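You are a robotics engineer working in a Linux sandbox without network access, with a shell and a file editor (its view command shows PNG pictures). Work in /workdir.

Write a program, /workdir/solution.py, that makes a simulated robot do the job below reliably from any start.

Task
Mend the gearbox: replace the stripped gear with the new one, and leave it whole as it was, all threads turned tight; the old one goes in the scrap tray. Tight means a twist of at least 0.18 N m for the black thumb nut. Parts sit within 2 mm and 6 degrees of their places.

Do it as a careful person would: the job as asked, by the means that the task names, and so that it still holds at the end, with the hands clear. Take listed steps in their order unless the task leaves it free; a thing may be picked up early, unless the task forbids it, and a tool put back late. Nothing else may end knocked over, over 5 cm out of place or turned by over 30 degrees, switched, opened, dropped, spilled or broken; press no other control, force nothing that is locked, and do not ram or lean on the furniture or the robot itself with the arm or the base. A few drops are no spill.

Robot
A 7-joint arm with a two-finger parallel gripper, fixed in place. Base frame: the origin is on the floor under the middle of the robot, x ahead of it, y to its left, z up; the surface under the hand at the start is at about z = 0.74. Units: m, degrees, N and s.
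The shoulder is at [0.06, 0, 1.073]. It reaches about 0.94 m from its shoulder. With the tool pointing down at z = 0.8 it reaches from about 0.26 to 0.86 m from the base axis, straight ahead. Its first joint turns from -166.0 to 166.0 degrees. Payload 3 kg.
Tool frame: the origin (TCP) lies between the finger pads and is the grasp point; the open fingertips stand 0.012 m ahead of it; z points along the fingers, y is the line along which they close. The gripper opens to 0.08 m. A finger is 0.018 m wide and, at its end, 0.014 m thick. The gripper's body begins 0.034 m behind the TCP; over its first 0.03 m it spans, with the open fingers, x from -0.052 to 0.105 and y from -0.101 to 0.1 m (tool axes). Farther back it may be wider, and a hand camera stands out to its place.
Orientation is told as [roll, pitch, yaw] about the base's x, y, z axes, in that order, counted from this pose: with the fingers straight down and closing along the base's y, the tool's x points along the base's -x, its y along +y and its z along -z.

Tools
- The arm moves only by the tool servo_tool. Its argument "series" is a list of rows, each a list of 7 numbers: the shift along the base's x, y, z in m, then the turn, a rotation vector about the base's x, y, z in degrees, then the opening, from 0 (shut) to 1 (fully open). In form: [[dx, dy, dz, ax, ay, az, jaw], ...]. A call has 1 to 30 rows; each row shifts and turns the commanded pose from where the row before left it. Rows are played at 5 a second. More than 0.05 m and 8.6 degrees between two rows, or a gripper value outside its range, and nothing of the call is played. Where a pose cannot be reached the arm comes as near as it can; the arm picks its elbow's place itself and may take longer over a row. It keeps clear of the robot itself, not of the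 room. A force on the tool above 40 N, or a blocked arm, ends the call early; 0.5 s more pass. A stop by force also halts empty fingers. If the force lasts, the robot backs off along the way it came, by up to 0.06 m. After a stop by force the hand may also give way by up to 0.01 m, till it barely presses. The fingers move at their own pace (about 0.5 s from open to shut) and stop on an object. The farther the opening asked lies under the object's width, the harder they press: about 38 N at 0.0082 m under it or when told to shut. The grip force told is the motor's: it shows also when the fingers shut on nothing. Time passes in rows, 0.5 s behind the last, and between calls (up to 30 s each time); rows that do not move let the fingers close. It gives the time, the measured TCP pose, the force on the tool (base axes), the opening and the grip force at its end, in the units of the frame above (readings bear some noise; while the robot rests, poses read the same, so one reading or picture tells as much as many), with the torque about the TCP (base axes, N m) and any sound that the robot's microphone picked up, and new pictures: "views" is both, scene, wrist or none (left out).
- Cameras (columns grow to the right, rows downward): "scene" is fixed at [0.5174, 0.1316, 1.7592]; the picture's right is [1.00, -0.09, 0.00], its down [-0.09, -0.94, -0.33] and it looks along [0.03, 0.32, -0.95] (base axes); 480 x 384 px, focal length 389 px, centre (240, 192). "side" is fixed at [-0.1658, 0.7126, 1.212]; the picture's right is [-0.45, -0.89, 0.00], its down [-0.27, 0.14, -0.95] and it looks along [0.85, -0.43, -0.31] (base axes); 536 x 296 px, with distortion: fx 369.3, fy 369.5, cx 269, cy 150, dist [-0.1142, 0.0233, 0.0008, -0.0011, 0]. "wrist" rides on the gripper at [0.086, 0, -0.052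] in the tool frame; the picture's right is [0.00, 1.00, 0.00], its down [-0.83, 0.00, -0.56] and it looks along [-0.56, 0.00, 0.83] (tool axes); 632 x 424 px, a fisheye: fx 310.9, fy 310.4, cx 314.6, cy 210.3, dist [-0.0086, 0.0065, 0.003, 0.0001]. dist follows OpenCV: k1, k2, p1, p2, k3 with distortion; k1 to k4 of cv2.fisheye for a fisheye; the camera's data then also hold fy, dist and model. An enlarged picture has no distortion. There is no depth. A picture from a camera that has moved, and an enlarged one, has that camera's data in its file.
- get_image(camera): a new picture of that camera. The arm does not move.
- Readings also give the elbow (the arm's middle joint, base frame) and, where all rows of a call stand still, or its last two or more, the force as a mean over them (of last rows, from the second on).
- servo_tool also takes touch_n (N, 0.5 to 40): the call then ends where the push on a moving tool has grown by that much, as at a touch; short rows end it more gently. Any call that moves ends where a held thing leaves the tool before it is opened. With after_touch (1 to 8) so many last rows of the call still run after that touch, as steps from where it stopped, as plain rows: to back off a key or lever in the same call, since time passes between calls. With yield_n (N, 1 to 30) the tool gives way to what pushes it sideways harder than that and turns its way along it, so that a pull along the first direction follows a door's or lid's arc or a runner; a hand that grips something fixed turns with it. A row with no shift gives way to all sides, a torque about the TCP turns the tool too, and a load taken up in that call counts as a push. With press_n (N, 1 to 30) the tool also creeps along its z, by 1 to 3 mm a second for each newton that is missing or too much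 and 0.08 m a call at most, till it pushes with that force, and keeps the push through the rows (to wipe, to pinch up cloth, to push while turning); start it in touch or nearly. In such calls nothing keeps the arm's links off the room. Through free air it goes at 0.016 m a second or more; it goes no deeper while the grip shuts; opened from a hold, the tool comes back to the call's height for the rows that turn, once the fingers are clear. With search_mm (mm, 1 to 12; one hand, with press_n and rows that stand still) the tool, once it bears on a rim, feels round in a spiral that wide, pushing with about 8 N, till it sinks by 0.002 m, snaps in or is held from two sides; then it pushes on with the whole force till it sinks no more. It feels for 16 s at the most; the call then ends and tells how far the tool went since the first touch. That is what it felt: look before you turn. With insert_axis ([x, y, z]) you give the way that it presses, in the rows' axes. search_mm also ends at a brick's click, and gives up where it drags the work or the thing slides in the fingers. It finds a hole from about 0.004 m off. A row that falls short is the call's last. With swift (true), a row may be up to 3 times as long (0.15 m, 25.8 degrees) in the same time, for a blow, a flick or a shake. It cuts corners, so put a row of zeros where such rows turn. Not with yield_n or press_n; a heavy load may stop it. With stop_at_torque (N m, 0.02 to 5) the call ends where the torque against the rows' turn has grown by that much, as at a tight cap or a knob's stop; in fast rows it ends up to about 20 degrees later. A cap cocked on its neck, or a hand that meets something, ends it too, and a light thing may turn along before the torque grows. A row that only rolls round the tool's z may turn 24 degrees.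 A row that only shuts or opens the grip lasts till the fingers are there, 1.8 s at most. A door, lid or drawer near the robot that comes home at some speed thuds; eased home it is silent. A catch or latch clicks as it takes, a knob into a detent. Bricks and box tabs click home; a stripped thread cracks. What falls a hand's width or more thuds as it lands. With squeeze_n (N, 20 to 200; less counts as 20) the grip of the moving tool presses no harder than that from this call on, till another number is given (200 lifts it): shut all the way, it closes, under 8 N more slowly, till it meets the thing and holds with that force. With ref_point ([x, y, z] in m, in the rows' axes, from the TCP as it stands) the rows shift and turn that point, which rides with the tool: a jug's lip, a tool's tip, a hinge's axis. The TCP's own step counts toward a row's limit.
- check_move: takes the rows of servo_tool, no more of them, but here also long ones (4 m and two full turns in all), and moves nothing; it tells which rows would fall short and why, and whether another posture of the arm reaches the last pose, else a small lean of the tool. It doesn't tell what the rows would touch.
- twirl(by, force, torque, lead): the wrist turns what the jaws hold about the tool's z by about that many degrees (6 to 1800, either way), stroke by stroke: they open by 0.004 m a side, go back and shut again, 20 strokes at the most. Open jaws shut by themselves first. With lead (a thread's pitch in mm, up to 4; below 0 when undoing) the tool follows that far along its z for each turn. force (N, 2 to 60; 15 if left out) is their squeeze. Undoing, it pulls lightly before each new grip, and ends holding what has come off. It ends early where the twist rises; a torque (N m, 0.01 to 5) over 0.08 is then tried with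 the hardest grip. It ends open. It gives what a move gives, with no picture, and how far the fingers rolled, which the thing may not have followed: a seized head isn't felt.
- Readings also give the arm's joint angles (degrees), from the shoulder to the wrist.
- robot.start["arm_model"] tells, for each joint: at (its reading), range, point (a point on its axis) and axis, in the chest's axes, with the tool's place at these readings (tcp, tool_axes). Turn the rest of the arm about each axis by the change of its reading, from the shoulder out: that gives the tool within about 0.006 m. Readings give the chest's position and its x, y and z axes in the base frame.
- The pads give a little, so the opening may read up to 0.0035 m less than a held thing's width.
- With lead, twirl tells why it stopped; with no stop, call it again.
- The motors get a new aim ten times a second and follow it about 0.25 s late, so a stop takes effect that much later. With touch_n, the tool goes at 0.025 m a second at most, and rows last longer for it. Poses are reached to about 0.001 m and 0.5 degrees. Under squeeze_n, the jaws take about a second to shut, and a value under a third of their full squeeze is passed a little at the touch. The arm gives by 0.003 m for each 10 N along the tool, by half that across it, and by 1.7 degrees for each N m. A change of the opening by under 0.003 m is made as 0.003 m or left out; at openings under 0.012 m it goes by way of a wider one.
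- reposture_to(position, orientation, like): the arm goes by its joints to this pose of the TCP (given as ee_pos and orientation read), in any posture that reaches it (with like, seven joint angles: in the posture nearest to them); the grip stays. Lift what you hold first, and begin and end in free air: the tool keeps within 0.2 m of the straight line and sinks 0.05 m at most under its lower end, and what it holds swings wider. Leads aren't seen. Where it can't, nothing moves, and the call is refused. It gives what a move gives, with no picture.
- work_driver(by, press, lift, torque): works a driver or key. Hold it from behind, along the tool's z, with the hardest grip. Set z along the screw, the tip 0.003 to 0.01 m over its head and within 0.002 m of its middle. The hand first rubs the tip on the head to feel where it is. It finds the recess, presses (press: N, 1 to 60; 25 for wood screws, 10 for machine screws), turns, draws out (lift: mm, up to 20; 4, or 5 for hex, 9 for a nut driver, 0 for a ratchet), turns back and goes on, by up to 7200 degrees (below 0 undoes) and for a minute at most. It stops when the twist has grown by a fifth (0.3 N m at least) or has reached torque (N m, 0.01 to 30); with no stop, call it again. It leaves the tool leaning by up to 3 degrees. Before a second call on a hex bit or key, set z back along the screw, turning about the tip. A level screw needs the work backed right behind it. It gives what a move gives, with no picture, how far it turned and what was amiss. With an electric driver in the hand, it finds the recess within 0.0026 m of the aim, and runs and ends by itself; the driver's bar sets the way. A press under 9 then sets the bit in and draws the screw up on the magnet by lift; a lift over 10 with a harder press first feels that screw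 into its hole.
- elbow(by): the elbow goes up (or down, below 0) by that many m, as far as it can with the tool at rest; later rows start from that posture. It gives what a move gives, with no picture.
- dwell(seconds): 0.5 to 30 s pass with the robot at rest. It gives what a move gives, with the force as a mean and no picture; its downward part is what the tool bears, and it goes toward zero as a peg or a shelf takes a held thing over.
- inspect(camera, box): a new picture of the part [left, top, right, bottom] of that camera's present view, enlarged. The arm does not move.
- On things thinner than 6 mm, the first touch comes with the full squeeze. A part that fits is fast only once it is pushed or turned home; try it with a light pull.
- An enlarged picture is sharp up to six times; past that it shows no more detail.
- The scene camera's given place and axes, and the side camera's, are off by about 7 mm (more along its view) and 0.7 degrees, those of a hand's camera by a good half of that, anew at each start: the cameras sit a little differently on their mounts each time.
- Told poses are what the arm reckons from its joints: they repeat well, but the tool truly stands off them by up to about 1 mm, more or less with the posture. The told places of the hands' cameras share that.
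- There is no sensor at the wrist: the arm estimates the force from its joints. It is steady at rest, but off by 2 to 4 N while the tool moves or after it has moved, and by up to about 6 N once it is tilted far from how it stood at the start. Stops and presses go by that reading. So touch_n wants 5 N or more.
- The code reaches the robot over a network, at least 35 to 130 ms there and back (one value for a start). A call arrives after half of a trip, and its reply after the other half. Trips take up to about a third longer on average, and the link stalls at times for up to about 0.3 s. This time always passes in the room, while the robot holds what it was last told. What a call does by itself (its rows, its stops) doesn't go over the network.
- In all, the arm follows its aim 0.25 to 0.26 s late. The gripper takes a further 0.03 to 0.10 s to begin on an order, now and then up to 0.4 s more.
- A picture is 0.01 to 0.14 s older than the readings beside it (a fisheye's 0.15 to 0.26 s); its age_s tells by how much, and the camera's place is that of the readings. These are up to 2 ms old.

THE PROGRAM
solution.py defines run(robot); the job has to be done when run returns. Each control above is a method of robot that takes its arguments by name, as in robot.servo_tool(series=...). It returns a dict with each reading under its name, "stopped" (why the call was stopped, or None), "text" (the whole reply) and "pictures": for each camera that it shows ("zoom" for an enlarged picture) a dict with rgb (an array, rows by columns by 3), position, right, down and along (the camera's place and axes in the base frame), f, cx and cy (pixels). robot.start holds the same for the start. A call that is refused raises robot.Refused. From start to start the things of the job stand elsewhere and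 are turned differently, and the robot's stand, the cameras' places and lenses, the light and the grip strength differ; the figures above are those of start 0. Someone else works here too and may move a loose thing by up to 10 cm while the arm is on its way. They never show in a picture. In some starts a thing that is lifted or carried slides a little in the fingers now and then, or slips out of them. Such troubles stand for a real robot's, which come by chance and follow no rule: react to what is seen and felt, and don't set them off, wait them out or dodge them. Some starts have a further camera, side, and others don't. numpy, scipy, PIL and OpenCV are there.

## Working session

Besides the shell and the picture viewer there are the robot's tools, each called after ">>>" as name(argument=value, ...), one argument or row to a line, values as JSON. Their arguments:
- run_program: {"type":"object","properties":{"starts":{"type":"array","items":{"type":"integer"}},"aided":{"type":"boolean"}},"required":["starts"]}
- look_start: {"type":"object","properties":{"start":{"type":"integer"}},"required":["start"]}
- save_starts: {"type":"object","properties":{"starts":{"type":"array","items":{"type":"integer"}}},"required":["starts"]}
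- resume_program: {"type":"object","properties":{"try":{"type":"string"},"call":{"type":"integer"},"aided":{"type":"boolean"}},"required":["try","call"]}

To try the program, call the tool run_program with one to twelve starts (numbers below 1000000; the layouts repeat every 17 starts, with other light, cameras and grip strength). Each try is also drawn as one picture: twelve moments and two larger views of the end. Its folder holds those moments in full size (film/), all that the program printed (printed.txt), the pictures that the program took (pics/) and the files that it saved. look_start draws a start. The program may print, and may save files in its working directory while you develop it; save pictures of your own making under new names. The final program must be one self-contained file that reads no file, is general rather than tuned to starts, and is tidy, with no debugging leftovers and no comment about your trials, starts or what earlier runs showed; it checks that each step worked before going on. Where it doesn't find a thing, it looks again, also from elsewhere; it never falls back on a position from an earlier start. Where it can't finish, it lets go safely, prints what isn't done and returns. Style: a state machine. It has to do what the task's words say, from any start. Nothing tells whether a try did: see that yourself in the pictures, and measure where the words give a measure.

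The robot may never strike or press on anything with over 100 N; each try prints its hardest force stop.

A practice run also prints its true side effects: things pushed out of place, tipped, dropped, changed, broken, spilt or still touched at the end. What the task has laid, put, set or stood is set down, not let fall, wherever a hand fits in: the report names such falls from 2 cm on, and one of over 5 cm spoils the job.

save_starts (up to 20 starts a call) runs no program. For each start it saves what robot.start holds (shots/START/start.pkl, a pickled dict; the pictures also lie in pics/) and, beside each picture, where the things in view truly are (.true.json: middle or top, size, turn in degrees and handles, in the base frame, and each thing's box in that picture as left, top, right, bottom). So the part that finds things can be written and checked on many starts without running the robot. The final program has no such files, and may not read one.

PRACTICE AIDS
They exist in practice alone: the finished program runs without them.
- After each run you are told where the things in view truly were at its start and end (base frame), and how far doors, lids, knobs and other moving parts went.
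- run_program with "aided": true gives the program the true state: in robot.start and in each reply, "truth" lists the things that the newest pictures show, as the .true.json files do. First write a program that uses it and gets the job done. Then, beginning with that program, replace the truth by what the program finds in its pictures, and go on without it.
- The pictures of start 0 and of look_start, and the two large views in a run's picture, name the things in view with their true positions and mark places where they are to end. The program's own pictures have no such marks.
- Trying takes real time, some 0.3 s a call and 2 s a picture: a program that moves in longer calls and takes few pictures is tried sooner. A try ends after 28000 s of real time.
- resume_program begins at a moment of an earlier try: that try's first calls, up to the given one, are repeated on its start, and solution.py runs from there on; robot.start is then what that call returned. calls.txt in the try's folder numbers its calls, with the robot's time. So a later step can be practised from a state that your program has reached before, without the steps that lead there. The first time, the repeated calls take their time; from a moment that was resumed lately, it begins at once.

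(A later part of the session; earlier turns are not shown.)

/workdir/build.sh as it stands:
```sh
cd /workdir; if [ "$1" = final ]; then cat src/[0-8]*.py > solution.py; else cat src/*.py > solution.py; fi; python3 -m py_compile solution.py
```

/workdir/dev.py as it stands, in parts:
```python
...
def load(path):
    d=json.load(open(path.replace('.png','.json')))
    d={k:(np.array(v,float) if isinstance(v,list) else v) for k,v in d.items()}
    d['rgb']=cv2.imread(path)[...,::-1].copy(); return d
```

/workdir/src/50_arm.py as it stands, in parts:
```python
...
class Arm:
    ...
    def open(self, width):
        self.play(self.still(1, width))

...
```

```bash
cd /workdir && cat src/57_hand.py src/58_sight.py
```

```text
# ---------------------------------------------------------------------------------- handling parts

CARRY_SQUEEZE, UNDO_SQUEEZE, TIGHTEN_SQUEEZE = 32.0, 45.0, 38.0
CARRY_HEIGHT = 0.035            # over the bare bench: above any loose part, wherever it may have got to
PLAY = 0.012                    # how much wider than a part the fingers are held to go round it
LEANS = steps(45.0, 3.0)


class Hand:
    """Takes, carries and leaves parts, and plans the poses for that."""

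    def __init__(self, arm, site):
        self.arm, self.site = arm, site
        self.part = self.held = None    # the carried part, and its pose in the tool's frame
        self.span = 0.0                 # its width between the fingers
        self.proper = False             # whether it is held in the way that it is fitted

    @property
    def pose(self):
        return self.arm.tool @ self.held

    @property
    def tilt(self):
        return 180.0 - self.held.tilt

    @property
    def work_yaw(self):
        """The tool's yaw along the gearbox."""
        box = self.site.box
        return min((box.yaw, box.yaw + 180), key=lambda yaw: abs(wrap(self.arm.azimuth(box.origin) - yaw - ROLL_MIDDLE)))

    # taking and leaving

    def check_width(self, part, span):
        if abs(self.arm.opening - span) > 0.003:
            raise Trouble(f"the fingers do not hold the {part.name}")

    def check_hold(self):
        self.check_width(self.part, self.span)

    def come_down(self, part, grip, span):
        """Brings the open fingers down round a part."""
        arm, above = self.arm, grip.shifted(0.024 * UP)
        arm.move(above.shifted(max(0.0, arm.aim.origin[2] - above.origin[2]) * UP), jaw=span + PLAY)
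        arm.move(above, step=0.01, rest=1)
        arm.settle(above, 0.8 * MM)
        if arm.feel_down(arm.tool.origin[2] - grip.origin[2], 8.0):
            if arm.tool.origin[2] > grip.origin[2] + 0.003:
                raise Trouble(f"the fingers met something over the {part.name}")
            arm.rise(1.0 * MM)

    def take(self, part, grip, span):
        self.come_down(part, grip, span)
        self.arm.shut(CARRY_SQUEEZE)
        self.check_width(part, span)
        self.lift(part, span)

    def lift(self, part, span):
        """Raises the part between the shut fingers, which have squared it up, clear of what it stands on."""
        arm = self.arm
        seen = arm.tool.inverse() @ part.pose
        axis, side = unit(seen.axes[:, 2] * [1, 0, 1]), np.copysign(1.0, seen.axes[1, 1]) * NORTH
        axes = np.column_stack([np.cross(side, axis), side, axis])
        self.held = Pose(seen(part.centre) * [1, 0, 1] - axes @ part.centre, axes)
        self.part, self.span, self.proper = part, span, part.place != ASTRAY
        rise = self.site.box.origin[2] + part.pin_top * MM + 0.006 - part.pose.origin[2]
        if part.place != SEATED:
            rise = self.site.terrain(without=part).lift_needed(part.pose(part.hull), 0.02)
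        part.place = HELD
        note("PICK", part.name)
        arm.rise(max(rise, 0.003), step=0.006)
        self.check_hold()

    def release(self, place):
        """Notes that the carried part is no longer in the hand."""
        self.part.place, self.part.pose = place, self.pose
        self.part = self.held = None
        note("DROP")

    def let_go(self, place):
        self.release(place)
        self.arm.open(self.span + PLAY)
        self.arm.rise(0.035)

    # going places

    def route(self, goal, terrain):
        """The corners of a way that keeps a carried part over the bare bench, where that is no long way round."""
        arm = self.arm
        ends = [arm.aim.origin, goal.origin]
        if self.part is None:
            return ends
        hull = self.held(self.part.hull[::2]) @ arm.aim.axes.T
        corners = self.site.box(grid(EAST, steps(0.15, 0.15), NORTH, np.array([-0.095, 0.095])))
        corners[:, 2] = np.mean(ends, 0)[2]

        def cost(way):
            length = length_along(way)[-1]
            points = spread_along(way, int(length / 0.01) + 1)
            beyond = np.maximum(arm.distance(points) - max(0.76, *arm.distance(np.array(ends))), 0)
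            return length * np.mean(1.0 + 100.0 * terrain.tops_near(points[:, None] + hull).max(1) + 200.0 * beyond)

        return min(([ends[0], *vias, ends[1]] for count in (0, 1, 2) for vias in permutations(corners, count)), key=cost)

    def travel(self, goal, jaw=None):
        """Goes to a pose as low as is safe, rising over what stands on the way."""
        arm, terrain = self.arm, self.site.terrain()
        way = self.route(goal, terrain)
        path = arm.line_to(goal, int(np.ceil(length_along(way)[-1] / 0.02)))
        path = [Pose(origin, pose.axes) for origin, pose in zip(spread_along(way, len(path)), path)]
        path = [arm.aim] + [pose.shifted(-arm.overreach(pose) * heading(arm.azimuth(pose.origin))) for pose in path]
        heights = np.array([pose.origin[2] + max(0.0, self.lift_needed(pose, terrain, jaw)) for pose in path])
        index = np.arange(len(path))
        heights = np.max(heights - 0.025 * np.maximum(np.abs(index[:, None] - index) - 1, 0), 1)
        poses, last = [], arm.aim
        for pose in [Pose([*low.origin[:2], z], low.axes) for low, z in zip(path, heights)] + [goal]:
            count = int(np.ceil(np.linalg.norm(pose.origin - last.origin) / 0.035 - 1e-6))
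            poses += [Pose(origin, last.axes) for origin in np.linspace(last.origin, pose.origin, count + 1)[1:-1]] + [pose]
            last = pose
        arm.follow(poses, rest=2, jaw=jaw)

    def lift_needed(self, pose, terrain, jaw=None):
        carried = [] if self.part is None else [(pose @ self.held)(self.part.hull)]
        points = np.concatenate([self.arm.underside(pose, max(self.arm.opening, jaw or 0.0))] + carried)
        return terrain.lift_needed(points, CARRY_HEIGHT)

    def hover(self, pose, height, jaw=None):
        """Goes to at least a height over a pose, clear of what stands there."""
        height = max(height, self.lift_needed(pose, self.site.terrain(), jaw))
        self.travel(pose.shifted(height * UP), jaw)

    # choosing poses

    def roomiest(self, options, terrain):
        """Of (pose, span, cost) for the tool, the one within reach that leaves the hand most room."""
        arm, work_yaw = self.arm, self.work_yaw

        def plain_cost(option):
            pose, _, cost = option
            lean = 180.0 - pose.tilt
            return (cost + 3000.0 * arm.overreach(pose) + 0.3 * lean + 0.003 * abs(wrap(tool_yaw(pose) - work_yaw))
                    + 100.0 * (abs(arm.roll_at(pose) - ROLL_MIDDLE) > ROLL_SWING - max(0.0, lean - 15.0)))

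        best, least = None, np.inf
        for cost, (pose, span, _) in sorted(zip(map(plain_cost, options), options), key=lambda pair: pair[0]):
            if cost >= least:
                break
            cost += terrain.crowding(arm.underside(pose, span + PLAY))
            if cost < least:
                best, least = (pose, span), cost
        if best is None or arm.overreach(best[0]) > 0.012:
            raise Trouble("the place is out of reach")
        note("plan", self.site.box.local(best[0].origin), "roll", arm.roll_at(best[0]), "lean", 180 - best[0].tilt, "span", best[1], "over", arm.overreach(best[0]), "crowd", terrain.crowding(arm.underside(best[0], best[1] + PLAY)), "cost", float(least))
        return best

    def proper_grip(self, part):
        """The pose and span for taking a part that stands on the bench; far out, the fingers have to lean."""
        yaws = self.arm.yaws_at(part.pose.origin) if part.is_round else [part.pose.yaw, part.pose.yaw + 180]
        options = []
        for lean, yaw in product(LEANS, yaws):
            tip = FINGERTIP * np.cos(np.radians(lean)) + 0.009 * np.sin(np.radians(abs(lean)))
            pose = tool_pose(part.pose.origin + (part.grip_height - FINGERTIP + tip) * UP, yaw, lean)
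            options.append((pose.shifted(-0.008 * pose.axes[:, 2] * [1, 1, 0]), part.width, 0.0))
        return self.roomiest(options, self.site.terrain(without=part))

    def righting_grip(self, part):
        """The pose and span for taking a part as it lies, such that the hand can then turn it upright."""
        square_to = part.pose.axes[:, 2 if part.is_round else 0]
        yaws = [bearing(square_to), bearing(square_to) + 180, *self.arm.yaws_at(part.middle)]
        yaws = [yaw for yaw in yaws if abs(heading(yaw + 90) @ square_to) < (0.15 if part.is_round else 0.01)]
        bodies, options = part.shape.smooth.bodies, []
        for body, yaw, lean in product(bodies, yaws, LEANS[::2]):
            span = 2 * (body.radius + body.stretch[1]) * MM
            tilt = min(part.toppled(Pose(axes=turn((last - lean) * heading(yaw + 90)) @ part.pose.axes))
                       for last in np.arange(-21.0, 43.0, 9.0))
            central = tool_pose(part.pose((body.low + body.high) / 2 * MM * UP), yaw, lean)
            for depth in np.array([0.0, 3.0, 6.0, 9.0]) * MM:
                pose = central.shifted(-depth * central.axes[:, 2])
                levels = part.pose.local(pose(finger_points(span)))[:, 2] / MM
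                if all(other.radius <= body.radius or levels.min() > other.high + 1 or levels.max() < other.low - 1
                       for other in bodies):
                    options.append((pose, span, 0.6 * max(0.0, tilt - 25.0) + 1e5 * depth ** 2))
        return self.roomiest(options, self.site.terrain(without=part))

    def resting_pose(self, point, yaws, terrain, uprightness):
        """The tool's pose that has the carried part touch a floor at a point, as upright as is asked and can be."""
        hull, options = self.held(self.part.hull), []
        for lean, yaw in product(LEANS, yaws):
            pose = tool_pose([0, 0, 0], yaw, lean)
            lowest = pose(hull)[:, 2].min()
            fall = max(0.0, lowest - pose(finger_points(self.span))[:, 2].min() + 1.0 * MM)
            foot = [*(pose @ self.held)(self.part.centre)[:2], lowest - fall]
            cost = uprightness * self.part.toppled(pose @ self.held) + 1500.0 * fall
            options.append((pose.shifted(point - foot), self.span, cost))
        return self.roomiest(options, terrain)[0]

    def fitting_pose(self, point):
        """The tool's pose that has the carried part upright at a point, and turned as on its seat."""
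        axes = tool_pose(point, self.work_yaw).axes
        if self.tilt > 2.0 or not self.part.is_round:
            axes = turn(unit(np.cross(axes @ self.held.axes[:, 2], UP)) * self.tilt) @ axes
        if not self.part.is_round:
            axes = turn([0, 0, wrap(self.part.seat.yaw - Pose(axes=axes @ self.held.axes).yaw)]) @ axes
        return Pose(point - axes @ self.held.origin, axes)

    def free_spot(self, terrain):
        """A place on the bench, near the gearbox, with room round the carried part."""
        part, bench = self.part, self.site.bench
        local = level_shifts(0.3, 0.01)
        spots = bench(local)
        spine = np.linspace(-1, 1, 9)[:, None] * part.bulk.stretch[0] * MM * bench.axes[:, 0]
        room = terrain.room_at(spots[:, None] + spine).min(1) - part.size[1] / 2
        cost = (np.linalg.norm(spots - part.seat.origin, axis=1) + np.linalg.norm(spots - self.pose.origin, axis=1) / 2
                + 10.0 * np.maximum((0.04 if self.proper else 0.07) - room, 0)
                + 10.0 * np.maximum(0.12 - PLATE_BODY.gap(local / MM) * MM, 0)
                + 10.0 * np.maximum(np.abs(self.arm.distance(spots) - 0.57) - 0.15, 0))
        cost[room < 0.012] = np.inf
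        if not np.isfinite(cost.min()):
            raise Trouble("there is no room on the bench")
        return spots[np.argmin(cost)]


# ---------------------------------------------------------------------------------- looking at parts

GOOD_FIT = 0.45


class Sight:
    """Measures things with the camera on the hand."""

    def __init__(self, arm, site, hand):
        self.arm, self.site, self.hand = arm, site, hand

    def screens(self, part):
        screens = self.arm.finger_screens() + self.site.screens(part)
        if self.hand.part not in (None, part):
            screens += [(self.hand.pose, body) for body in self.hand.part.shape.solids]
        return screens

    def calibrate(self, views, fits, height=None):
        """Fits the camera's seat on the hand and the gearbox to all views together; `height` is the plate's, if felt."""
        rows = np.concatenate([np.hstack([np.eye(3), -view.told.axes]) for view in views] + [0.1 * np.eye(6)[3:]])
        wanted = np.concatenate([fit.pose.origin for fit in fits] + [np.zeros(3)])
        if height is not None:
            rows, wanted = np.vstack([rows, 100 * np.eye(6)[2]]), np.append(wanted, 100 * height)
        solution = np.linalg.lstsq(rows, wanted, rcond=None)[0]
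        fit = refine(views, CLOSED_TOP, Pose.level(solution[:3], fits[-1].pose.yaw),
                     [0.003, 0.003, 0.003 * (height is None), 0, 0, 1], np.array([2, 1.5, 1, 0.7, 0.5, 0.5]) * MM,
                     mount=np.append(solution[3:], np.zeros(3)), mount_spread=[0.005] * 3 + [0.5] * 3)
        note("calib", fit.pose.origin, fit.pose.yaw, fit.mount, fit.quality)
        if fit.quality < GOOD_FIT:
            raise Trouble("the views of the gearbox do not agree")
        self.arm.mount = fit.mount
        return fit.pose

    def look_at(self, part, reach, give=0.0):
        """Measures a thing that stands level near where it is thought to be; tells whether it is there."""
        site, screens = self.site, self.screens(part)
        view = self.arm.close_up(part.middle, 0.575 * part.size[0] + reach + 0.004)
        halves = (0, 180) if part is site.plate and part.place == LOOSE else (0,)
        coarseness = (0.7 if part.is_round else 1.2 if part is site.plate else 2.5) * MM
        skews = [0.0] if part.is_round else steps(8.0, 1.5)
        spread = [0.004 - give, 0.004 - give, give, 0, 0, 0 if part.is_round else 2]
        fits = [match(view, part.shape, [part.pose.moved([0, 0, 0, 0, 0, half + skew]) for skew in skews],
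                      level_shifts(reach, coarseness), spread, screens, coarseness) for half in halves]
        fit = max(fits, key=lambda fit: fit.quality)
        note("look", part.name, (fit.pose.origin - part.pose.origin) / MM, fit.pose.origin, *[f.quality for f in fits])
        dump("look", view=view, shape=part.name, guess=part.pose, fit=fit, screens=screens, tool=self.arm.tool, box=site.box)
        found = fit.quality > (0.72 if part is site.tray else GOOD_FIT)
        if found:
            part.pose = fit.pose
        return found

    def look_in_hand(self):
        """Measures how the carried part sits between the fingers; tells whether it was made out."""
        hand, part, tool = self.hand, self.hand.part, self.arm.tool
        hand.check_hold()
        view = self.arm.close_up(hand.pose(part.centre), part.size[0] / 2 + 0.012)
        tilts = steps(12.0, 4.0) if part.is_round else steps(8.0, 1.0)
        poses = [tool @ Pose(axes=turn([0, tilt, 0])) @ hand.held for tilt in tilts]
        shifts = grid(tool.axes[:, 0], steps(0.01, 0.7 * MM), tool.axes[:, 2], steps(0.01, 0.7 * MM))
        spread = [0.004, 0.001, 0.004, 0.7, 4.0, 0 if part.is_round else 0.7]
        fit = match(view, part.shape, poses, shifts, spread, self.screens(part))
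        seen = tool.inverse() @ fit.pose
        note("hand", part.name, (seen.origin - hand.held.origin) / MM, seen.origin / MM, seen.axes[:, 2], fit.quality)
        dump("hand", view=view, shape=part.name, guess=hand.pose, fit=fit, screens=self.screens(part), tool=tool)
        if fit.quality < GOOD_FIT:
            return False
        if part.is_round:
            axis = seen.axes[:, 2]
            across = unit(np.cross(NORTH, axis))
            seen.axes = np.column_stack([across, np.cross(axis, across), axis])
        hand.held = seen
        return True

    def viewpoints(self, point, distance):
        """Three poses of the tool that show a point from all round; for a far point they lean towards it."""
        azimuth = self.arm.azimuth(point)
        for lean in (0.0, 10.0, 20.0, 30.0, 40.0):
            slant = Pose(point, turn(-lean * heading(azimuth + 90)))
            rolls = ROLL_MIDDLE + (120.0 - lean) * np.array([-1, 0, 1])
            poses = [slant @ tool_pose(distance * UP, azimuth - roll) for roll in rolls]
            if not any(self.arm.overreach(pose) for pose in poses):
                return poses if self.arm.roll < ROLL_MIDDLE else poses[::-1]
        raise Trouble("the place is out of reach")

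    def examine(self, part, spot, reach=0.03):
        """Looks for a part near a spot on the bench, however it may lie; gives its pose if it is there."""
        site = self.site
        pile = site.terrain().tops_near(spot.origin + level_shifts(reach + 0.01, 0.01)).max()
        point, views = spot.origin + (0.01 + min(pile, 0.05) / 2) * UP, []
        for pose in self.viewpoints(point, 0.06 + part.size[0] / 2):
            self.hand.hover(pose, 0.0, jaw=FULL_OPENING)
            views.append(self.arm.close_up(point, part.size[0] / 2 + reach + 0.015))
        masks = [site.chart.mask(view, part.colour) for view in views]
        fit = find_part(views, masks, part, spot, reach, min(pile, 0.07), site.others(part), site.screens(part))
        note("examine", part.name, site.box.local(spot.origin), site.box.local(fit.pose(part.centre)), "tilt", fit.pose.tilt, fit.quality)
        dump("examine", views=views, wood=site.chart.wood, shape=part.name, spot=spot, reach=reach, pile=pile, fit=fit, box=site.box, screens=site.screens(part), others=[(o.name, o.place, o.pose) for o in site.others(part)])
        return fit.pose if fit.quality > GOOD_FIT else None


def find_part(views, masks, part, spot, reach, pile, others, screens):
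    """Tries all ways in which a part can lie near a spot, on the bench or on things up to `pile` high."""
    shape, cell = part.shape.smooth, np.clip(part.size[0] / 25, 1.0 * MM, 2.0 * MM)
    poses = [pose.shifted(spot.origin) for pose in part.ways_to_lie(spot.yaw)]
    first, last = np.array([-reach, -reach, -2.0 * MM]), np.array([reach, reach, pile + 4.0 * MM])
    extent = np.concatenate([pose(part.hull) for pose in poses])
    volume = Volume(views, masks, extent.min(0) + first - 2 * cell, extent.max(0) + last + 2 * cell, cell)
    for other in others:
        if other.shape is not TRAY:
            volume.colour[other.holds(volume.points)] = -2.0
    tries = []
    for pose in poses:
        shift, score = volume.best_shift(shape, part.core, pose, first, last)
        tries.append((score, pose.shifted(shift)))
    tries.sort(key=lambda pair: -pair[0])
    spread = [0.003, 0.003, 0.003, 8.0, 8.0, 0 if part.is_round else 3.0]
    fits = [refine(views, shape, pose, spread, np.array([1.5, 1.0, 0.7, 0.5, 0.5]) * cell, screens) for _, pose in tries[:6]]
    return max(fits, key=lambda fit: fit.quality)
```

```bash
cd /workdir && cat src/60_job.py
```

```text
# ---------------------------------------------------------------------------------- the job

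STROKE = 239.0                  # how far one stroke of the wrist turns a nut
STROKE_ENDS = (ROLL_MIDDLE - 124.0, ROLL_MIDDLE + 115.0)
TIGHT = 0.3                     # N m at which a stroke stops: well over what the job asks, as readings are rough
MOST_SETBACKS, MOST_CHOICES = 20, 200


class Job:
    """A state machine: each state is a method that returns the next one."""

    def __init__(self, robot):
        self.robot = robot
        self.arm, self.site = Arm(robot), Workplace()
        self.hand = Hand(self.arm, self.site)
        self.sight = Sight(self.arm, self.site, self.hand)
        site = self.site
        in_the_way = [*site.nuts, site.plate, site.double, site.spacer]
        self.steps = ([(part, LOOSE) for part in in_the_way] + [(site.old, SCRAPPED)]
                      + [(part, SEATED) for part in [site.new] + in_the_way[::-1]])
        self.lookouts = ([(None, name) for name in robot.start["pictures"]]
                         + list(product((45.0, 90.0, 135.0, 0.0, -45.0), ("scene", "wrist"))))
        self.rough_box = None
        self.setbacks = self.choices = 0

    @property
    def part(self):
        return self.steps[0][0]

    @property
    def goal(self):
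        return self.steps[0][1]

    def run(self):
        state = self.find_gearbox
        while state:
            note("STATE", state.__name__, self.steps and self.part.name)
            try:
                state = state()
            except (Trouble, self.robot.Refused, np.linalg.LinAlgError) as trouble:
                print(f"Setback in {state.__name__}: {trouble}")
                note("SETBACK", trouble)
                self.setbacks += 1
                state = self.after_setback(state)
        self.report()

    def after_setback(self, state):
        if state == self.recover and self.setbacks > MOST_SETBACKS:
            return self.give_up
        return {self.give_up: self.withdraw, self.withdraw: None}.get(state, self.recover)

    def report(self):
        if not self.steps:
            print("The gearbox is mended: the new gear is in, both nuts are tight, the old gear is in the tray.")
            return
        print("Not done: the gearbox is not mended.")
        for part, goal in dict(self.steps).items():
            print(f"  The {part.name} is {part.place}; it is still to be {'scrapped' if goal == SCRAPPED else 'fitted'}.")

    # -------------------------------------------------------------- getting to know the bench

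    def find_gearbox(self):
        arm = self.arm
        if not self.lookouts:
            print("The gearbox was not found.")
            return self.give_up
        azimuth, name = self.lookouts.pop(0)
        if azimuth is not None:
            arm.take_posture(azimuth)
        view = arm.picture(name)
        for _, guess in sorted(red_bars(view, arm.shoulder), key=lambda bar: bar[0])[:3]:
            fit = fit_top(arm.enlarged(name, view, view.camera, guess.origin, 0.12), guess, 0.02)
            note("coarse", name, fit.pose.origin, fit.pose.yaw, fit.quality)
            if fit.quality > GOOD_FIT:
                self.rough_box = Pose.level([*fit.pose.origin[:2], guess.origin[2]], fit.pose.yaw)
                return self.measure_gearbox
        return self.find_gearbox

    def measure_gearbox(self):
        """Views from all round and a touch tell where the gearbox stands and how the camera sits."""
        arm, site, box = self.arm, self.site, self.rough_box
        azimuth = arm.azimuth(box.origin)
        arm.open(FULL_OPENING)
        arm.take_posture(azimuth)
        arm.move(tool_pose(box.origin + 0.16 * UP - 0.03 * heading(azimuth), azimuth - 10), rest=2)
        views = [arm.close_up(box.origin, 0.13)]
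        fits = [fit_top(views[0], box, 0.035)]
        if fits[0].quality < GOOD_FIT:
            raise Trouble("the gearbox was not seen from close by")
        site.box = box = Pose.level(fits[0].pose.origin, fits[0].pose.yaw)
        along = self.hand.work_yaw
        for x, yaw in [(0, azimuth - 60), (STUDS[0], azimuth + 20), (0, azimuth + 170), (STUDS[1], along), (0, along)]:
            arm.move(tool_pose(box([x * MM, 0, 0.075]), yaw), rest=2)
            view = arm.close_up(box([x * MM / 3, 0, 0.01]), 0.1)
            fit = fit_top(view, box, 0.02)
            if fit.quality > GOOD_FIT and abs(wrap(fit.pose.yaw - box.yaw)) < 5:
                views.append(view)
                fits.append(fit)
        if len(views) < 4:
            raise Trouble("the gearbox was not seen from enough sides")
        box = self.sight.calibrate(views, fits)
        arm.move(tool_pose(box([0.012, 0, PLATE.height + FINGERTIP + 0.018]), along), jaw=0.0, rest=1)
        if not arm.feel_down(0.036):
            raise Trouble("the top plate was not felt")
        site.set_gearbox(self.sight.calibrate(views, fits, arm.tool.origin[2] - FINGERTIP - PLATE.height))
        arm.rise(0.04, step=0.02)
        return self.survey

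    def survey(self):
        """Charts the bench from above and finds the loose things on it."""
        arm, site = self.arm, self.site
        chart, azimuth = Chart(site.bench), arm.azimuth(site.box.origin)
        away = min((site.box.yaw + 90, site.box.yaw - 90), key=lambda yaw: abs(wrap(yaw - azimuth)))
        arm.rise(max(0.0, site.box.origin[2] + 0.09 - arm.aim.origin[2]), step=0.03)
        for back in (0.2, 0.0):
            pose = tool_pose(site.box.origin - back * heading(away) + 0.03 * heading(away - 90) + 0.23 * UP, away)
            if site.chart is None:
                arm.move(pose, step=0.04, rest=2, jaw=FULL_OPENING)
            else:
                self.hand.travel(pose, jaw=FULL_OPENING)
            chart.add(arm.picture("wrist"))
        site.enter(chart)
        dump("chart", chart=chart, clutter=site.clutter, things=[(t.name, t.place, t.pose) for t in site.things])
        return self.choose

    def search(self):
        """Finds a part that has slipped or been moved."""
        part = self.part
        self.survey()
        for spot in self.site.likely_spots(part):
            pose = self.sight.examine(part, spot)
            if pose is not None:
                self.site.take_note(part, pose)
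                note("found", part.name, part.place)
                return self.choose
        self.setbacks += 6
        raise Trouble(f"the {part.name} was not found")

    def search_tray(self):
        self.survey()
        if self.site.tray.place == LOST:
            self.setbacks += 6
            raise Trouble("the scrap tray was not found")
        return self.choose

    # -------------------------------------------------------------- deciding

    def is_done(self, part, goal):
        return part.place == goal and (goal != SEATED or part.tight)

    def choose(self):
        while self.steps and self.is_done(*self.steps[0]):
            self.steps.pop(0)
        if not self.steps:
            return self.withdraw
        self.choices += 1
        if self.choices > MOST_CHOICES:
            return self.give_up
        part, goal, hand = self.part, self.goal, self.hand
        lacks_tray = goal == SCRAPPED and self.site.tray.place == LOST
        if part.place == HELD:
            if goal == LOOSE or lacks_tray or not hand.proper or (goal == SEATED and hand.tilt > 10.0):
                return self.park
            return self.scrap if goal == SCRAPPED else self.fit
        self.arm.lift_elbow()
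        if lacks_tray:
            return self.search_tray
        if part.place == SEATED and part in self.site.nuts:
            return self.screw_on if goal == SEATED else self.unscrew
        return {SEATED: self.take_off, LOOSE: self.fetch, ASTRAY: self.pick_up}.get(part.place, self.search)

    def recover(self):
        """After a setback: sees what the hand still holds, and goes up into free air."""
        arm, hand = self.arm, self.hand
        arm.play(arm.still(3))
        if hand.part is not None and arm.opening < 0.004:
            hand.release(LOST)
        if hand.part is None:
            arm.open(min(FULL_OPENING, max(arm.opening + 0.008, 0.03)))
        elif abs(arm.opening - hand.span) > 0.003:
            hand.span, hand.proper = arm.opening, False
        arm.rise(0.03)
        if self.setbacks > MOST_SETBACKS:
            return self.give_up
        return self.find_gearbox if self.site.bench is None else self.survey if self.site.chart is None else self.choose

    def give_up(self):
        """Sets down what the hand holds."""
        if self.hand.part is not None:
            self.set_down()
            self.hand.let_go(LOOSE)
        return self.withdraw

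    def withdraw(self):
        arm = self.arm
        if self.hand.part is not None and arm.feel_down(max(0.01, self.hand.pose.origin[2] - BENCH_HEIGHT)):
            self.hand.let_go(ASTRAY)
        arm.take_posture(arm.azimuth(arm.aim.origin))
        return None

    # -------------------------------------------------------------- taking apart

    def look_at_seat(self, part):
        """Measures a part on the gearbox, and with it the place where it will have to go back."""
        self.hand.hover(tool_pose(part.pose.origin + part.grip_height * UP, self.hand.work_yaw), 0.035, part.width + 0.032)
        if not self.sight.look_at(part, 0.003):
            part.place = LOST
            raise Trouble(f"the {part.name} was not seen on the gearbox")
        if apart(part.pose.origin, part.seat.origin) < 2.0 * MM:
            part.seat = Pose([*part.pose.origin[:2], part.seat.origin[2]], (part.seat if part.is_round else part.pose).axes)
            if part is self.site.old:
                self.site.new.seat = part.seat

    def grip_nut(self, nut, roll, squeeze):
        """Shuts the fingers on a nut on its stud, with the wrist wound back for a stroke."""
        arm = self.arm
        place = nut.seat.origin + (nut.unscrewed + nut.grip_height) * UP
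        self.hand.come_down(nut, tool_pose(place, arm.azimuth(place) - roll), nut.width)
        arm.shut(squeeze)

    def turn_nut(self, nut, angle, **options):
        """One stroke, the hand following the thread; tells why it was stopped, if it was."""
        arm, roll = self.arm, self.arm.roll
        self.hand.check_width(nut, nut.width)
        before = nut.unscrewed
        stopped = arm.play(arm.roll_rows(angle, np.clip(before + angle / 360 * PITCH, 0, THREAD_LENGTH) - before), **options)
        turned = roll - arm.roll
        nut.unscrewed = float(np.clip(before + turned / 360 * PITCH, 0, THREAD_LENGTH))
        nut.pose = nut.seat.shifted(nut.unscrewed * UP)
        return stopped, abs(turned)

    def unscrew(self):
        arm, nut = self.arm, self.part
        self.look_at_seat(nut)
        self.grip_nut(nut, STROKE_ENDS[1], UNDO_SQUEEZE)
        nut.tight = False
        for _ in range(20):
            if self.turn_nut(nut, STROKE)[0]:
                raise Trouble("the hand was stopped while undoing a nut")
            if nut.unscrewed >= THREAD_LENGTH and self.comes_free():
                nut.pose = Pose.level(arm.tool.origin - nut.grip_height * UP)
                self.hand.lift(nut, nut.width)
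                return self.choose
            arm.regrip(nut.width + PLAY, -STROKE)
        raise Trouble("the nut does not come off")

    def comes_free(self):
        """A light pull: a nut whose thread still holds keeps the hand down."""
        arm = self.arm
        arm.play(arm.still(3))
        height, force = arm.tool.origin[2], arm.force[2]
        arm.rise(3.0 * MM, step=1.0 * MM, rest=3)
        free = arm.tool.origin[2] - height > 1.5 * MM and arm.force[2] - force > -6.0
        note("pull", (arm.tool.origin[2] - height) / MM, arm.force[2] - force)
        if not free:
            arm.rise(-3.0 * MM)
        return free

    def take_off(self):
        part, hand = self.part, self.hand
        self.look_at_seat(part)
        hand.take(part, tool_pose(part.pose.origin + part.grip_height * UP, hand.work_yaw), part.width)
        return self.choose

    def set_down(self):
        """Lowers the carried part onto a free piece of the bench."""
        arm, hand, terrain = self.arm, self.hand, self.site.terrain()
        spot = hand.free_spot(terrain)
        yaws = arm.yaws_at(spot) if hand.part.is_round else [hand.work_yaw]
        goal = hand.resting_pose(spot, yaws, terrain, uprightness=0.8)
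        hand.hover(goal, CARRY_HEIGHT)
        touched = arm.feel_down(arm.tool.origin[2] - goal.origin[2] + 0.008)
        hand.check_hold()
        gap = arm.tool.origin[2] - goal.origin[2]
        note("park gap", gap / MM, touched)
        if gap > 0.012 and hand.proper:
            self.site.bar(spot)
            hand.proper = False
            raise Trouble("the place on the bench is not free")

    def park(self):
        part, hand = self.part, self.hand
        self.set_down()
        stands = hand.proper and part.toppled(hand.pose) < 12.0
        hand.let_go(LOOSE if stands else LOST)
        part.pose = Pose.level([*part.middle[:2], self.site.bench.origin[2]], part.pose.yaw)
        return self.choose

    def scrap(self):
        """Lays the stripped gear into the tray."""
        arm, hand, gear, tray = self.arm, self.hand, self.part, self.site.tray

        def in_tray():
            floor = tray.pose.origin + TRAY_FLOOR.high * MM * UP - 0.005 * heading(arm.azimuth(tray.pose.origin))
            return hand.resting_pose(floor, arm.yaws_at(floor), self.site.terrain(), uprightness=0.0)

        hand.hover(in_tray(), 0.06)
        if not self.sight.look_at(tray, 0.02):
            tray.place = LOST
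            raise Trouble("the scrap tray is not where it was")
        goal = in_tray()
        hand.hover(goal, 0.03)
        arm.feel_down(arm.tool.origin[2] - goal.origin[2] + 0.005)
        hand.check_hold()
        note("tray gap", (arm.tool.origin[2] - goal.origin[2]) / MM)
        if arm.tool.origin[2] - goal.origin[2] > 0.012:
            hand.proper = False
            raise Trouble("the gear did not reach the tray's floor")
        hand.let_go(SCRAPPED)
        gear.pose = Pose.level([*gear.middle[:2], tray.pose.origin[2] + TRAY_FLOOR.high * MM])
        arm.rise(0.02, rest=2, jaw=0.05)
        if not (self.sight.look_at(gear, 0.015) and self.site.in_tray(gear.middle)):
            gear.place = LOST
        note("in tray", gear.place, tray.pose.local(gear.pose.origin))
        return self.choose

    # -------------------------------------------------------------- putting together

    def fetch(self):
        """Takes a part that stands on the bench."""
        part, hand = self.part, self.hand
        hand.hover(hand.proper_grip(part)[0], 0.045, jaw=part.width + 0.032)
        if not self.sight.look_at(part, 0.012):
            part.place = LOST
            raise Trouble(f"the {part.name} is not where it was")
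        self.grasp(part, *hand.proper_grip(part))
        return self.choose

    def pick_up(self):
        """Takes a part that has fallen over, or onto other things."""
        self.grasp(self.part, *self.hand.righting_grip(self.part))
        return self.choose

    def grasp(self, part, grip, span):
        """Takes a loose part; one that the fingers miss has to be found anew."""
        try:
            self.hand.hover(grip, 0.03, jaw=span + PLAY)
            self.hand.take(part, grip, span)
        except Trouble:
            if part.place != HELD:
                part.place = LOST
            raise

    def fit(self):
        """Puts the carried part on its shaft or stud."""
        arm, hand, part, box = self.arm, self.hand, self.part, self.site.box
        part.unscrewed = THREAD_LENGTH if part in self.site.nuts else 0.0
        top, rest = box.origin[2] + part.pin_top * MM, part.seat.shifted(part.unscrewed * UP)
        clear = box.origin[2] + STUD_TOP * MM + 0.012
        hand.travel(hand.fitting_pose([*rest.origin[:2], clear]))
        for offset in 1.5 * MM * np.array([0 * EAST, 0 * EAST, EAST, -EAST, NORTH, -NORTH]):
            if not self.sight.look_in_hand() or hand.tilt > 10.0:
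                break
            goal = hand.fitting_pose([*rest(offset)[:2], top + 0.004])
            arm.move(Pose([*goal.origin[:2], arm.aim.origin[2]], goal.axes))
            arm.move(goal, step=0.008, rest=1)
            arm.settle(goal)
            if self.push_home(rest.origin[2], top):
                hand.let_go(SEATED)
                part.pose = rest
                return self.check_seat
            arm.rise(clear - hand.pose.origin[2], step=0.006, rest=2)
        hand.proper = False
        raise Trouble(f"the {part.name} does not go on")

    def push_home(self, rest, top):
        """Slides the carried part down its pin, with a firmer push where it catches; tells whether it got home."""
        hand = self.hand
        for push in (7.0, 12.0):
            self.arm.feel_down(hand.pose.origin[2] - rest + 0.004, push)
            hand.check_hold()
            note("fit gap", (hand.pose.origin[2] - rest) / MM, self.arm.force)
            if hand.pose.origin[2] < rest + 1.5 * MM:
                return True
            if hand.pose.origin[2] > top - 2.5 * MM:
                break
        return False

    def check_seat(self):
        """A look at the part just fitted; one that does not sit right is looked for from all round."""
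        part, expected = self.part, self.part.pose
        self.arm.play(self.arm.still(2, part.width + 0.032))
        found = self.sight.look_at(part, 0.003, give=0.003)
        note("seat check", found, (part.pose.origin - expected.origin) / MM)
        if not found or np.linalg.norm(part.pose.origin - expected.origin) > 3.0 * MM:
            part.place = LOST
        part.pose = expected
        return self.choose

    def screw_on(self):
        """Turns the nut down until three strokes running are stopped at once by its twist."""
        arm, nut = self.arm, self.part
        self.hand.hover(tool_pose(nut.pose.origin + nut.grip_height * UP, tool_yaw(arm.aim)), 0.03, nut.width + PLAY)
        self.grip_nut(nut, STROKE_ENDS[0], TIGHTEN_SQUEEZE)
        stops = 0
        for _ in range(22):
            stopped, turned = self.turn_nut(nut, -STROKE, stop_at_torque=min(TIGHT, 0.008 * arm.reading["grasp_force"]))
            stops = stops + 1 if stopped and turned < 100.0 else 0
            if stops == 3:
                break
            arm.regrip(nut.width + PLAY, turned)
        note("screwed", stops, nut.unscrewed / MM)
        if stops < 3 or nut.unscrewed > 1.5 * MM:
            self.steps.insert(0, (nut, LOOSE))
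            raise Trouble("the nut does not run down and get tight")
        nut.tight, nut.unscrewed, nut.pose = True, 0.0, nut.seat
        arm.open(nut.width + PLAY)
        arm.rise(0.035)
        return self.check_seat


def run(robot):
    Job(robot).run()
```

```bash
cd /workdir && tail -40 solution.py; ls runs | tail -12; cat runs/019_*/log.txt | cut -c1-260 | head -60
```

```text
def find_part(views, masks, part, spot, reach, pile, others, screens):
    """Tries all ways in which a part can lie near a spot, on the bench or on things up to `pile` high."""
    shape, cell = part.shape.smooth, np.clip(part.size[0] / 25, 1.0 * MM, 2.0 * MM)
    poses = [pose.shifted(spot.origin) for pose in part.ways_to_lie(spot.yaw)]
    first, last = np.array([-reach, -reach, -2.0 * MM]), np.array([reach, reach, pile + 4.0 * MM])
    extent = np.concatenate([pose(part.hull) for pose in poses])
    volume = Volume(views, masks, extent.min(0) + first - 2 * cell, extent.max(0) + last + 2 * cell, cell)
    for other in others:
        if other.shape is not TRAY:
            volume.colour[other.holds(volume.points)] = -2.0
    tries = []
    for pose in poses:
        shift, score = volume.best_shift(shape, part.core, pose, first, last)
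        tries.append((score, pose.shifted(shift)))
    tries.sort(key=lambda pair: -pair[0])
    spread = [0.003, 0.003, 0.003, 8.0, 8.0, 0 if part.is_round else 3.0]
    fits = [refine(views, shape, pose, spread, np.array([1.5, 1.0, 0.7, 0.5, 0.5]) * cell, screens) for _, pose in tries[:6]]
    return max(fits, key=lambda fit: fit.quality)
def note(*a): pass
def run(robot):
    arm=Arm(robot)
    def st(tag): print(tag, np.round(arm.tool.origin,2), round(tool_yaw(arm.tool)), np.round(arm.reading['joint angles']).astype(int), np.round(arm.reading['elbow'],2))
    def rep(az):
        j=np.array([az,*READY_JOINTS]); p=arm.tool_for(j)
        try:
            arm.call('reposture_to',position=p.origin.tolist(),orientation=Rotation.from_matrix(p.axes@DOWN).as_euler('xyz',degrees=True).tolist(),like=j.tolist()); arm.aim=arm.tool; st('  ok'); return True
        except robot.Refused as e: print('  refused'); return False
    st('start')
    mode=int(round(abs(robot.start['ee_pos'][0])*1e4))
    if rep(85): return
    print(robot.check_move(series=[[0,0,0,0,0,90,1],[0.3,0.3,0,0,0,0,1]])['text'])
    for k in range(6):
        az=arm.azimuth(arm.aim.origin); r=arm.distance(arm.aim.origin)
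        goal=arm.shoulder+min(0.5,r+0.05)*heading(az-15); goal[2]=1.04
        try: arm.move(Pose(goal,arm.aim.axes))
        except Trouble as t: print(t)
        st('moved')
        arm.call('elbow',by=0.1); st('elbow')
        if rep(85): return
016_start179
016_start180
016_start181
016_start182
016_start183
018_start174
018_start181
018_start3
019_start14
019_start174
019_start177
019_start206cat: 'runs/019_*/log.txt': No such file or directory
```

```bash
cd /workdir && sh build.sh; for s in 174 177 206; do echo == $s; cat runs/019_start$s/printed.txt | cut -c1-400 | head -30; done; python3 - <<'E'
import pickle,glob,numpy as np
for f in sorted(glob.glob('shots/*/start.pkl'), key=lambda s:int(s.split('/')[1])):
    s=pickle.load(open(f,'rb'))
    print(f.split('/')[1], np.round(s['ee_pos'],2), np.round(s['orientation']), np.round(s['joint angles']).astype(int), np.round(s['elbow'],2))
print(s['arm_model'])
E
```

```text
== 174
start [-0.17  0.37  1.06] 0 [ 53 -40  60 137  37  70  92] [-0.1  -0.09  1.34]
  refused
would fall short: row 2 (row 2: the arm would meet the robot's body; short by 0.33 m and 0.0 degrees; another posture of the arm reaches the last pose)
moved [-0.08  0.47  1.04] 0 [  8 -79  71 126  69  99  58] [-0.25  0.03  1.16]
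elbow [-0.08  0.47  1.04] 0 [  8 -79  71 126  69  99  59] [-0.25  0.03  1.16]
  refused
the arm fell short of its aim
moved [0.02 0.49 1.04] 0 [ -8 -86  68 124  74 106  45] [-0.24  0.12  1.12]
elbow [0.02 0.49 1.04] 0 [ -8 -86  68 125  74 105  45] [-0.24  0.12  1.12]
  refused
the arm fell short of its aim
moved [0.03 0.49 1.04] 0 [ -8 -86  68 125  74 105  45] [-0.24  0.12  1.12]
elbow [0.03 0.49 1.04] 0 [ -8 -86  68 125  74 105  45] [-0.24  0.12  1.12]
  refused
the arm fell short of its aim
moved [0.03 0.49 1.04] 0 [ -8 -86  68 125  74 105  44] [-0.24  0.12  1.12]
elbow [0.03 0.49 1.04] 0 [ -8 -86  68 125  74 105  44] [-0.24  0.12  1.12]
  refused
the arm fell short of its aim
moved [0.03 0.49 1.04] 0 [ -8 -86  68 125  74 105  44] [-0.24  0.12  1.12]
elbow [0.03 0.49 1.04] 0 [ -8 -86  68 125  74 105  44] [-0.24  0.12  1.12]
  refused
the arm fell short of its aim
moved [0.03 0.49 1.04] 0 [ -8 -86  68 125  74 105  44] [-0.24  0.12  1.12]
elbow [0.03 0.49 1.04] 0 [ -8 -86  68 125  74 105  44] [-0.24  0.12  1.12]
  refused
== 177
start [-0.19  0.36  1.1 ] 0 [ 54 -43  59 132  37  77  94] [-0.11 -0.11  1.33]
  refused
would fall short: row 2 (row 2: the arm would meet the robot's body; short by 0.305 m and 0.0 degrees; another posture of the arm reaches the last pose)
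moved [-0.11  0.46  1.04] 0 [ 12 -75  72 126  67  96  63] [-0.25  0.01  1.18]
elbow [-0.11  0.46  1.04] 0 [ 13 -75  72 126  67  96  63] [-0.25  0.01  1.18]
  refused
moved [0.02 0.5  1.04] 0 [ -7 -84  70 124  73 104  46] [-0.24  0.12  1.14]
elbow [0.02 0.5  1.04] 0 [ -7 -84  70 124  73 104  46] [-0.24  0.11  1.14]
  refused
the arm fell short of its aim
moved [0.02 0.5  1.04] 0 [ -7 -84  70 124  73 103  46] [-0.24  0.12  1.14]
elbow [0.02 0.5  1.04] 0 [ -7 -84  70 124  73 103  46] [-0.24  0.12  1.14]
  refused
the arm fell short of its aim
moved [0.02 0.5  1.04] 0 [ -7 -84  70 124  73 103  46] [-0.24  0.12  1.14]
elbow [0.02 0.5  1.04] 0 [ -7 -84  70 124  73 103  46] [-0.24  0.12  1.14]
  refused
the arm fell short of its aim
moved [0.02 0.5  1.04] 0 [ -7 -84  70 124  73 103  46] [-0.24  0.12  1.14]
elbow [0.02 0.5  1.04] 0 [ -7 -84  70 124  73 103  46] [-0.24  0.12  1.14]
  refused
the arm fell short of its aim
moved [0.02 0.5  1.04] 0 [ -7 -84  70 124  73 103  46] [-0.24  0.12  1.14]
elbow [0.02 0.5  1.04] 0 [ -7 -84  70 124  73 103  46] [-0.24  0.12  1.14]
  refused
== 206
start [-0.18  0.37  1.08] 0 [ 53 -43  60 134  38  74  93] [-0.11 -0.1   1.33]
  refused
would fall short: row 2 (row 2: the arm would meet the robot's body; short by 0.317 m and 0.0 degrees; another posture of the arm reaches the last pose)
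moved [-0.1   0.46  1.04] 0 [ 11 -77  71 126  68  97  62] [-0.25  0.02  1.17]
elbow [-0.1   0.46  1.04] 0 [ 11 -77  71 126  68  97  62] [-0.25  0.02  1.17]
  refused
the arm fell short of its aim
moved [0.02 0.5  1.04] 0 [ -8 -85  69 124  74 104  46] [-0.24  0.12  1.13]
elbow [0.02 0.5  1.04] 0 [ -8 -85  69 124  74 104  46] [-0.24  0.12  1.13]
  refused
the arm fell short of its aim
moved [0.02 0.5  1.04] 0 [ -8 -85  69 124  74 104  45] [-0.24  0.12  1.13]
elbow [0.02 0.5  1.04] 0 [ -8 -85  69 124  74 104  45] [-0.24  0.12  1.13]
  refused
the arm fell short of its aim
moved [0.02 0.5  1.04] 0 [ -8 -85  69 124  74 104  45] [-0.24  0.12  1.13]
elbow [0.02 0.5  1.04] 0 [ -8 -85  69 124  74 104  45] [-0.24  0.12  1.13]
  refused
the arm fell short of its aim
moved [0.02 0.5  1.04] 0 [ -8 -85  69 124  74 104  45] [-0.24  0.12  1.13]
elbow [0.02 0.5  1.04] 0 [ -8 -85  69 124  74 104  45] [-0.24  0.12  1.13]
  refused
the arm fell short of its aim
moved [0.02 0.5  1.04] 0 [ -8 -85  69 124  74 104  45] [-0.24  0.12  1.13]
elbow [0.02 0.5  1.04] 0 [ -8 -85  69 124  74 104  45] [-0.24  0.12  1.13]
  refused
0 [0.19 0.35 1.08] [0. 0. 0.] [ 70 -32   0 148   0  64  70] [ 0.03 -0.09  1.38]
1 [0.35 0.34 1.06] [-0.  0. -0.] [ 49 -16   0 138   0  58  49] [ 0.05 -0.01  1.4 ]
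2 [0.37 0.32 1.02] [ 0.  0. -0.] [ 45 -15   0 142   0  52  46] [0.06 0.   1.4 ]
3 [-0.24  0.42  1.04] [ 0. -0.  0.] [  40   55  102  124  -55   80 -196] [0.2  0.22 1.27]
4 [0.12 0.45 1.08] [0. 0. 0.] [ 76 -16   6 134   2  62  81] [ 0.05 -0.01  1.4 ]
5 [0.35 0.33 1.05] [0. 0. 0.] [ 49 -16   0 140   0  56  48] [ 0.05 -0.01  1.4 ]
6 [0.13 0.54 1.02] [0. 0. 0.] [ 81   2   1 124   0  54  82] [0.07 0.09 1.39]
7 [0.22 0.33 1.05] [ 0.  0. -0.] [ 62 -31   1 152   1  58  63] [ 0.02 -0.08  1.39]
8 [0.37 0.07 1.09] [0. 0. 0.] [ 25 -44 -10 154  -7  69  20] [-0.08 -0.08  1.36]
9 [0.38 0.06 1.11] [-0. -0.  0.] [ 16 -44  -5 152  -4  72  13] [-0.09 -0.05  1.36]
10 [0.39 0.29 1.02] [-0.  0.  0.] [ 41 -15   1 143   0  51  42] [0.06 0.   1.4 ]
11 [-0.19  0.37  1.05] [-0.  0. -0.] [ 54 -39  62 138  37  68  95] [-0.1  -0.1   1.34]
12 [0.01 0.4  1.03] [ 0.  0. -0.] [ 60 -27  36 148  19  56  82] [-0.03 -0.05  1.38]
13 [0.39 0.12 1.02] [ 0. -0.  0.] [ 20 -33   0 159   0  54  20] [-0.04 -0.03  1.38]
14 [-0.11  0.46  1.05] [0. 0. 0.] [ 63 -12  46 130  10  58 103] [0.   0.02 1.39]
15 [-0.03  0.48  1.05] [ 0.  0. -0.] [ 77 -10  24 132   5  57  98] [0.03 0.03 1.4 ]
16 [0.21 0.35 1.1 ] [ 0.  0. -0.] [ 66 -30   1 144   0  65  67] [ 0.02 -0.08  1.39]
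174 [-0.17  0.37  1.06] [0. 0. 0.] [ 53 -40  60 137  37  70  92] [-0.1  -0.09  1.34]
177 [-0.19  0.36  1.1 ] [-0.  0.  0.] [ 54 -43  59 132  37  77  94] [-0.11 -0.11  1.33]
200 [ 0.25 -0.48  1.09] [0. 0. 0.] [-64  -7  -4 124   0  63 -68] [ 0.08 -0.04  1.4 ]
201 [0.17 0.46 1.05] [-0.  0. -0.] [ 76 -11   0 134   0  57  77] [0.06 0.02 1.4 ]
202 [0.23 0.34 1.07] [ 0.  0. -0.] [ 64 -30   0 148   0  62  64] [ 0.02 -0.08  1.39]
203 [0.4  0.22 1.09] [ 0.  0. -0.] [ 33 -26   0 142   0  64  33] [ 0.   -0.04  1.39]
204 [0.47 0.12 1.05] [ 0.  0. -0.] [ 16 -19   0 143   0  56  17] [ 0.04 -0.01  1.4 ]
205 [ 0.55 -0.03  1.1 ] [-0.  0.  0.] [  0 -11  -2 126  -1  65  -2] [ 0.08 -0.    1.4 ]
206 [-0.18  0.37  1.08] [-0.  0.  0.] [ 53 -43  60 134  38  74  93] [-0.11 -0.1   1.33]
207 [0.32 0.26 1.11] [ 0.  0. -0.] [ 42 -34   4 146   2  69  44] [-0.03 -0.07  1.38]
208 [0.08 0.44 1.04] [0. 0. 0.] [ 67 -18  19 141   7  56  82] [ 0.03 -0.01  1.4 ]
209 [0.5  0.06 1.03] [0. 0. 0.] [  6 -16   1 142   0  54   7] [0.05 0.   1.4 ]
210 [0.05 0.48 1.08] [ 0.  0. -0.] [ 59 -14  31 131   8  62  85] [0.02 0.01 1.4 ]
211 [0.04 0.45 1.08] [-0.  0. -0.] [ 59 -19  31 136  11  62  83] [ 0.01 -0.01  1.4 ]
212 [0.48 0.02 1.03] [0. 0. 0.] [  2 -20   0 146   0  54   2] [ 0.03 -0.    1.4 ]
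213 [ 0.36 -0.26  1.07] [-0.  0.  0.] [-13 -30 -26 146 -14  63 -29] [-0.04 -0.01  1.38]
214 [0.05 0.38 1.05] [0. 0. 0.] [ 71 -31  19 150  11  59  82] [ 0.   -0.08  1.38]
215 [0.09 0.41 1.09] [ 0.  0. -0.] [ 71 -26  13 141   6  64  81] [ 0.02 -0.05  1.39]
216 [0.37 0.31 1.11] [ 0.  0. -0.] [ 45 -20   0 134   0  66  45] [ 0.04 -0.02  1.4 ]
217 [ 0.45 -0.03  1.08] [0. 0. 0.] [ -3 -28  -1 146  -1  62  -4] [-0.02  0.    1.39]
{'at': [-3.45, -28.39, -1.21, 146.0, -0.62, 62.4, -4.26], 'range': [[-164.0, 164.0], [-99.0, 99.0], [-164.0, 164.0], [6.0, 174.0], [-164.0, 164.0], [-33.0, 179.0], [-209.0, 119.0]], 'point': [[0.06, 0.0, 0.0], [0.06, 0.0, 0.0], [-0.09, 0.009, 0.278], [-0.0177, 0.0029, 0.3172], [0.3597, -0.0258, 0.2123], [0.3597, -0.0258, 0.2123], [0.4475, -0.0322, 0.1053]], 'axis': [[0.0, 0.0, 1.0], [0.0601, 0.9982, 0.0], [-0.4747, 0.0286, 0.8797], [0.0786, 0.9969, 0.01], [0.8837, -0.065, -0.4635], [0.0736, 0.9973, 0.0004], [-0.0003, 0.0004, -1.0]], 'slides': [False, False, False, False, False, False, False], 'tcp': [0.4474, -0.0322, 0.0053], 'tool_axes': [[-1.0, -0.0008, 0.0003], [-0.0008, 1.0, 0.0004], [-0.0003, 0.0004, -1.0]]}
```

```bash
cd /workdir && ls shots/174 shots/174/pics shots/177/pics shots/206/pics runs/019_start174 runs/019_start174/film; grep -n "REFUSED" runs/018_start174/log.txt | head -3 | cut -c1-700
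```

```text
runs/019_start174:
calls.txt
film
film.png
pics
printed.txt
solution.py

runs/019_start174/film:
00_0s.png
01_0s.png
02_5s.png
03_5s.png
04_5s.png
05_5s.png
06_10s.png
07_10s.png
08_10s.png
09_10s.png
10_13s.png
11_13s.png

shots/174:
pics
start.pkl

shots/174/pics:
000_scene.json
000_scene.png
000_scene.true.json
000_side.json
000_side.png
000_side.true.json
000_wrist.json
000_wrist.png
000_wrist.true.json

shots/177/pics:
000_scene.json
000_scene.png
000_scene.true.json
000_side.json
000_side.png
000_side.true.json
000_wrist.json
000_wrist.png
000_wrist.true.json

shots/206/pics:
000_scene.json
000_scene.png
000_scene.true.json
000_side.json
000_side.png
000_side.true.json
000_wrist.json
000_wrist.png
000_wrist.true.json
7:REFUSED reposture_to {'position': [0.1194837121738114, 0.47256730491550086, 1.038717887783065], 'orientation': [-0.00433261986291195, -0.0020187229379313894, 132.84841784532892], 'like': [82.8543906755779, -10.0, 0.0, 135.0, 0.0, 55.0, -50.0]} it found no way there; nothing moved
8:REFUSED reposture_to {'position': [-0.03863928459590425, 0.4384251518795378, 1.1093734444019825], 'orientation': [5.622065669778308, -2.1155828389002473, 67.05937787135714], 'like': [67.97719533778896, -24.95, 30.25, 136.1, 18.3, 62.3, 21.1]} it found no way there; nothing moved
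9:REFUSED reposture_to {'position': [-0.11016419533240794, 0.4075191477501067, 1.1031916585278738], 'orientation': [4.403264580331576, 0.8541415557035604, 34.144858443919944], 'like': [60.53859766889448, -32.425, 45.375, 136.64999999999998, 27.450000000000003, 65.94999999999999, 56.650000000000006]} it found no way there; nothing moved
```

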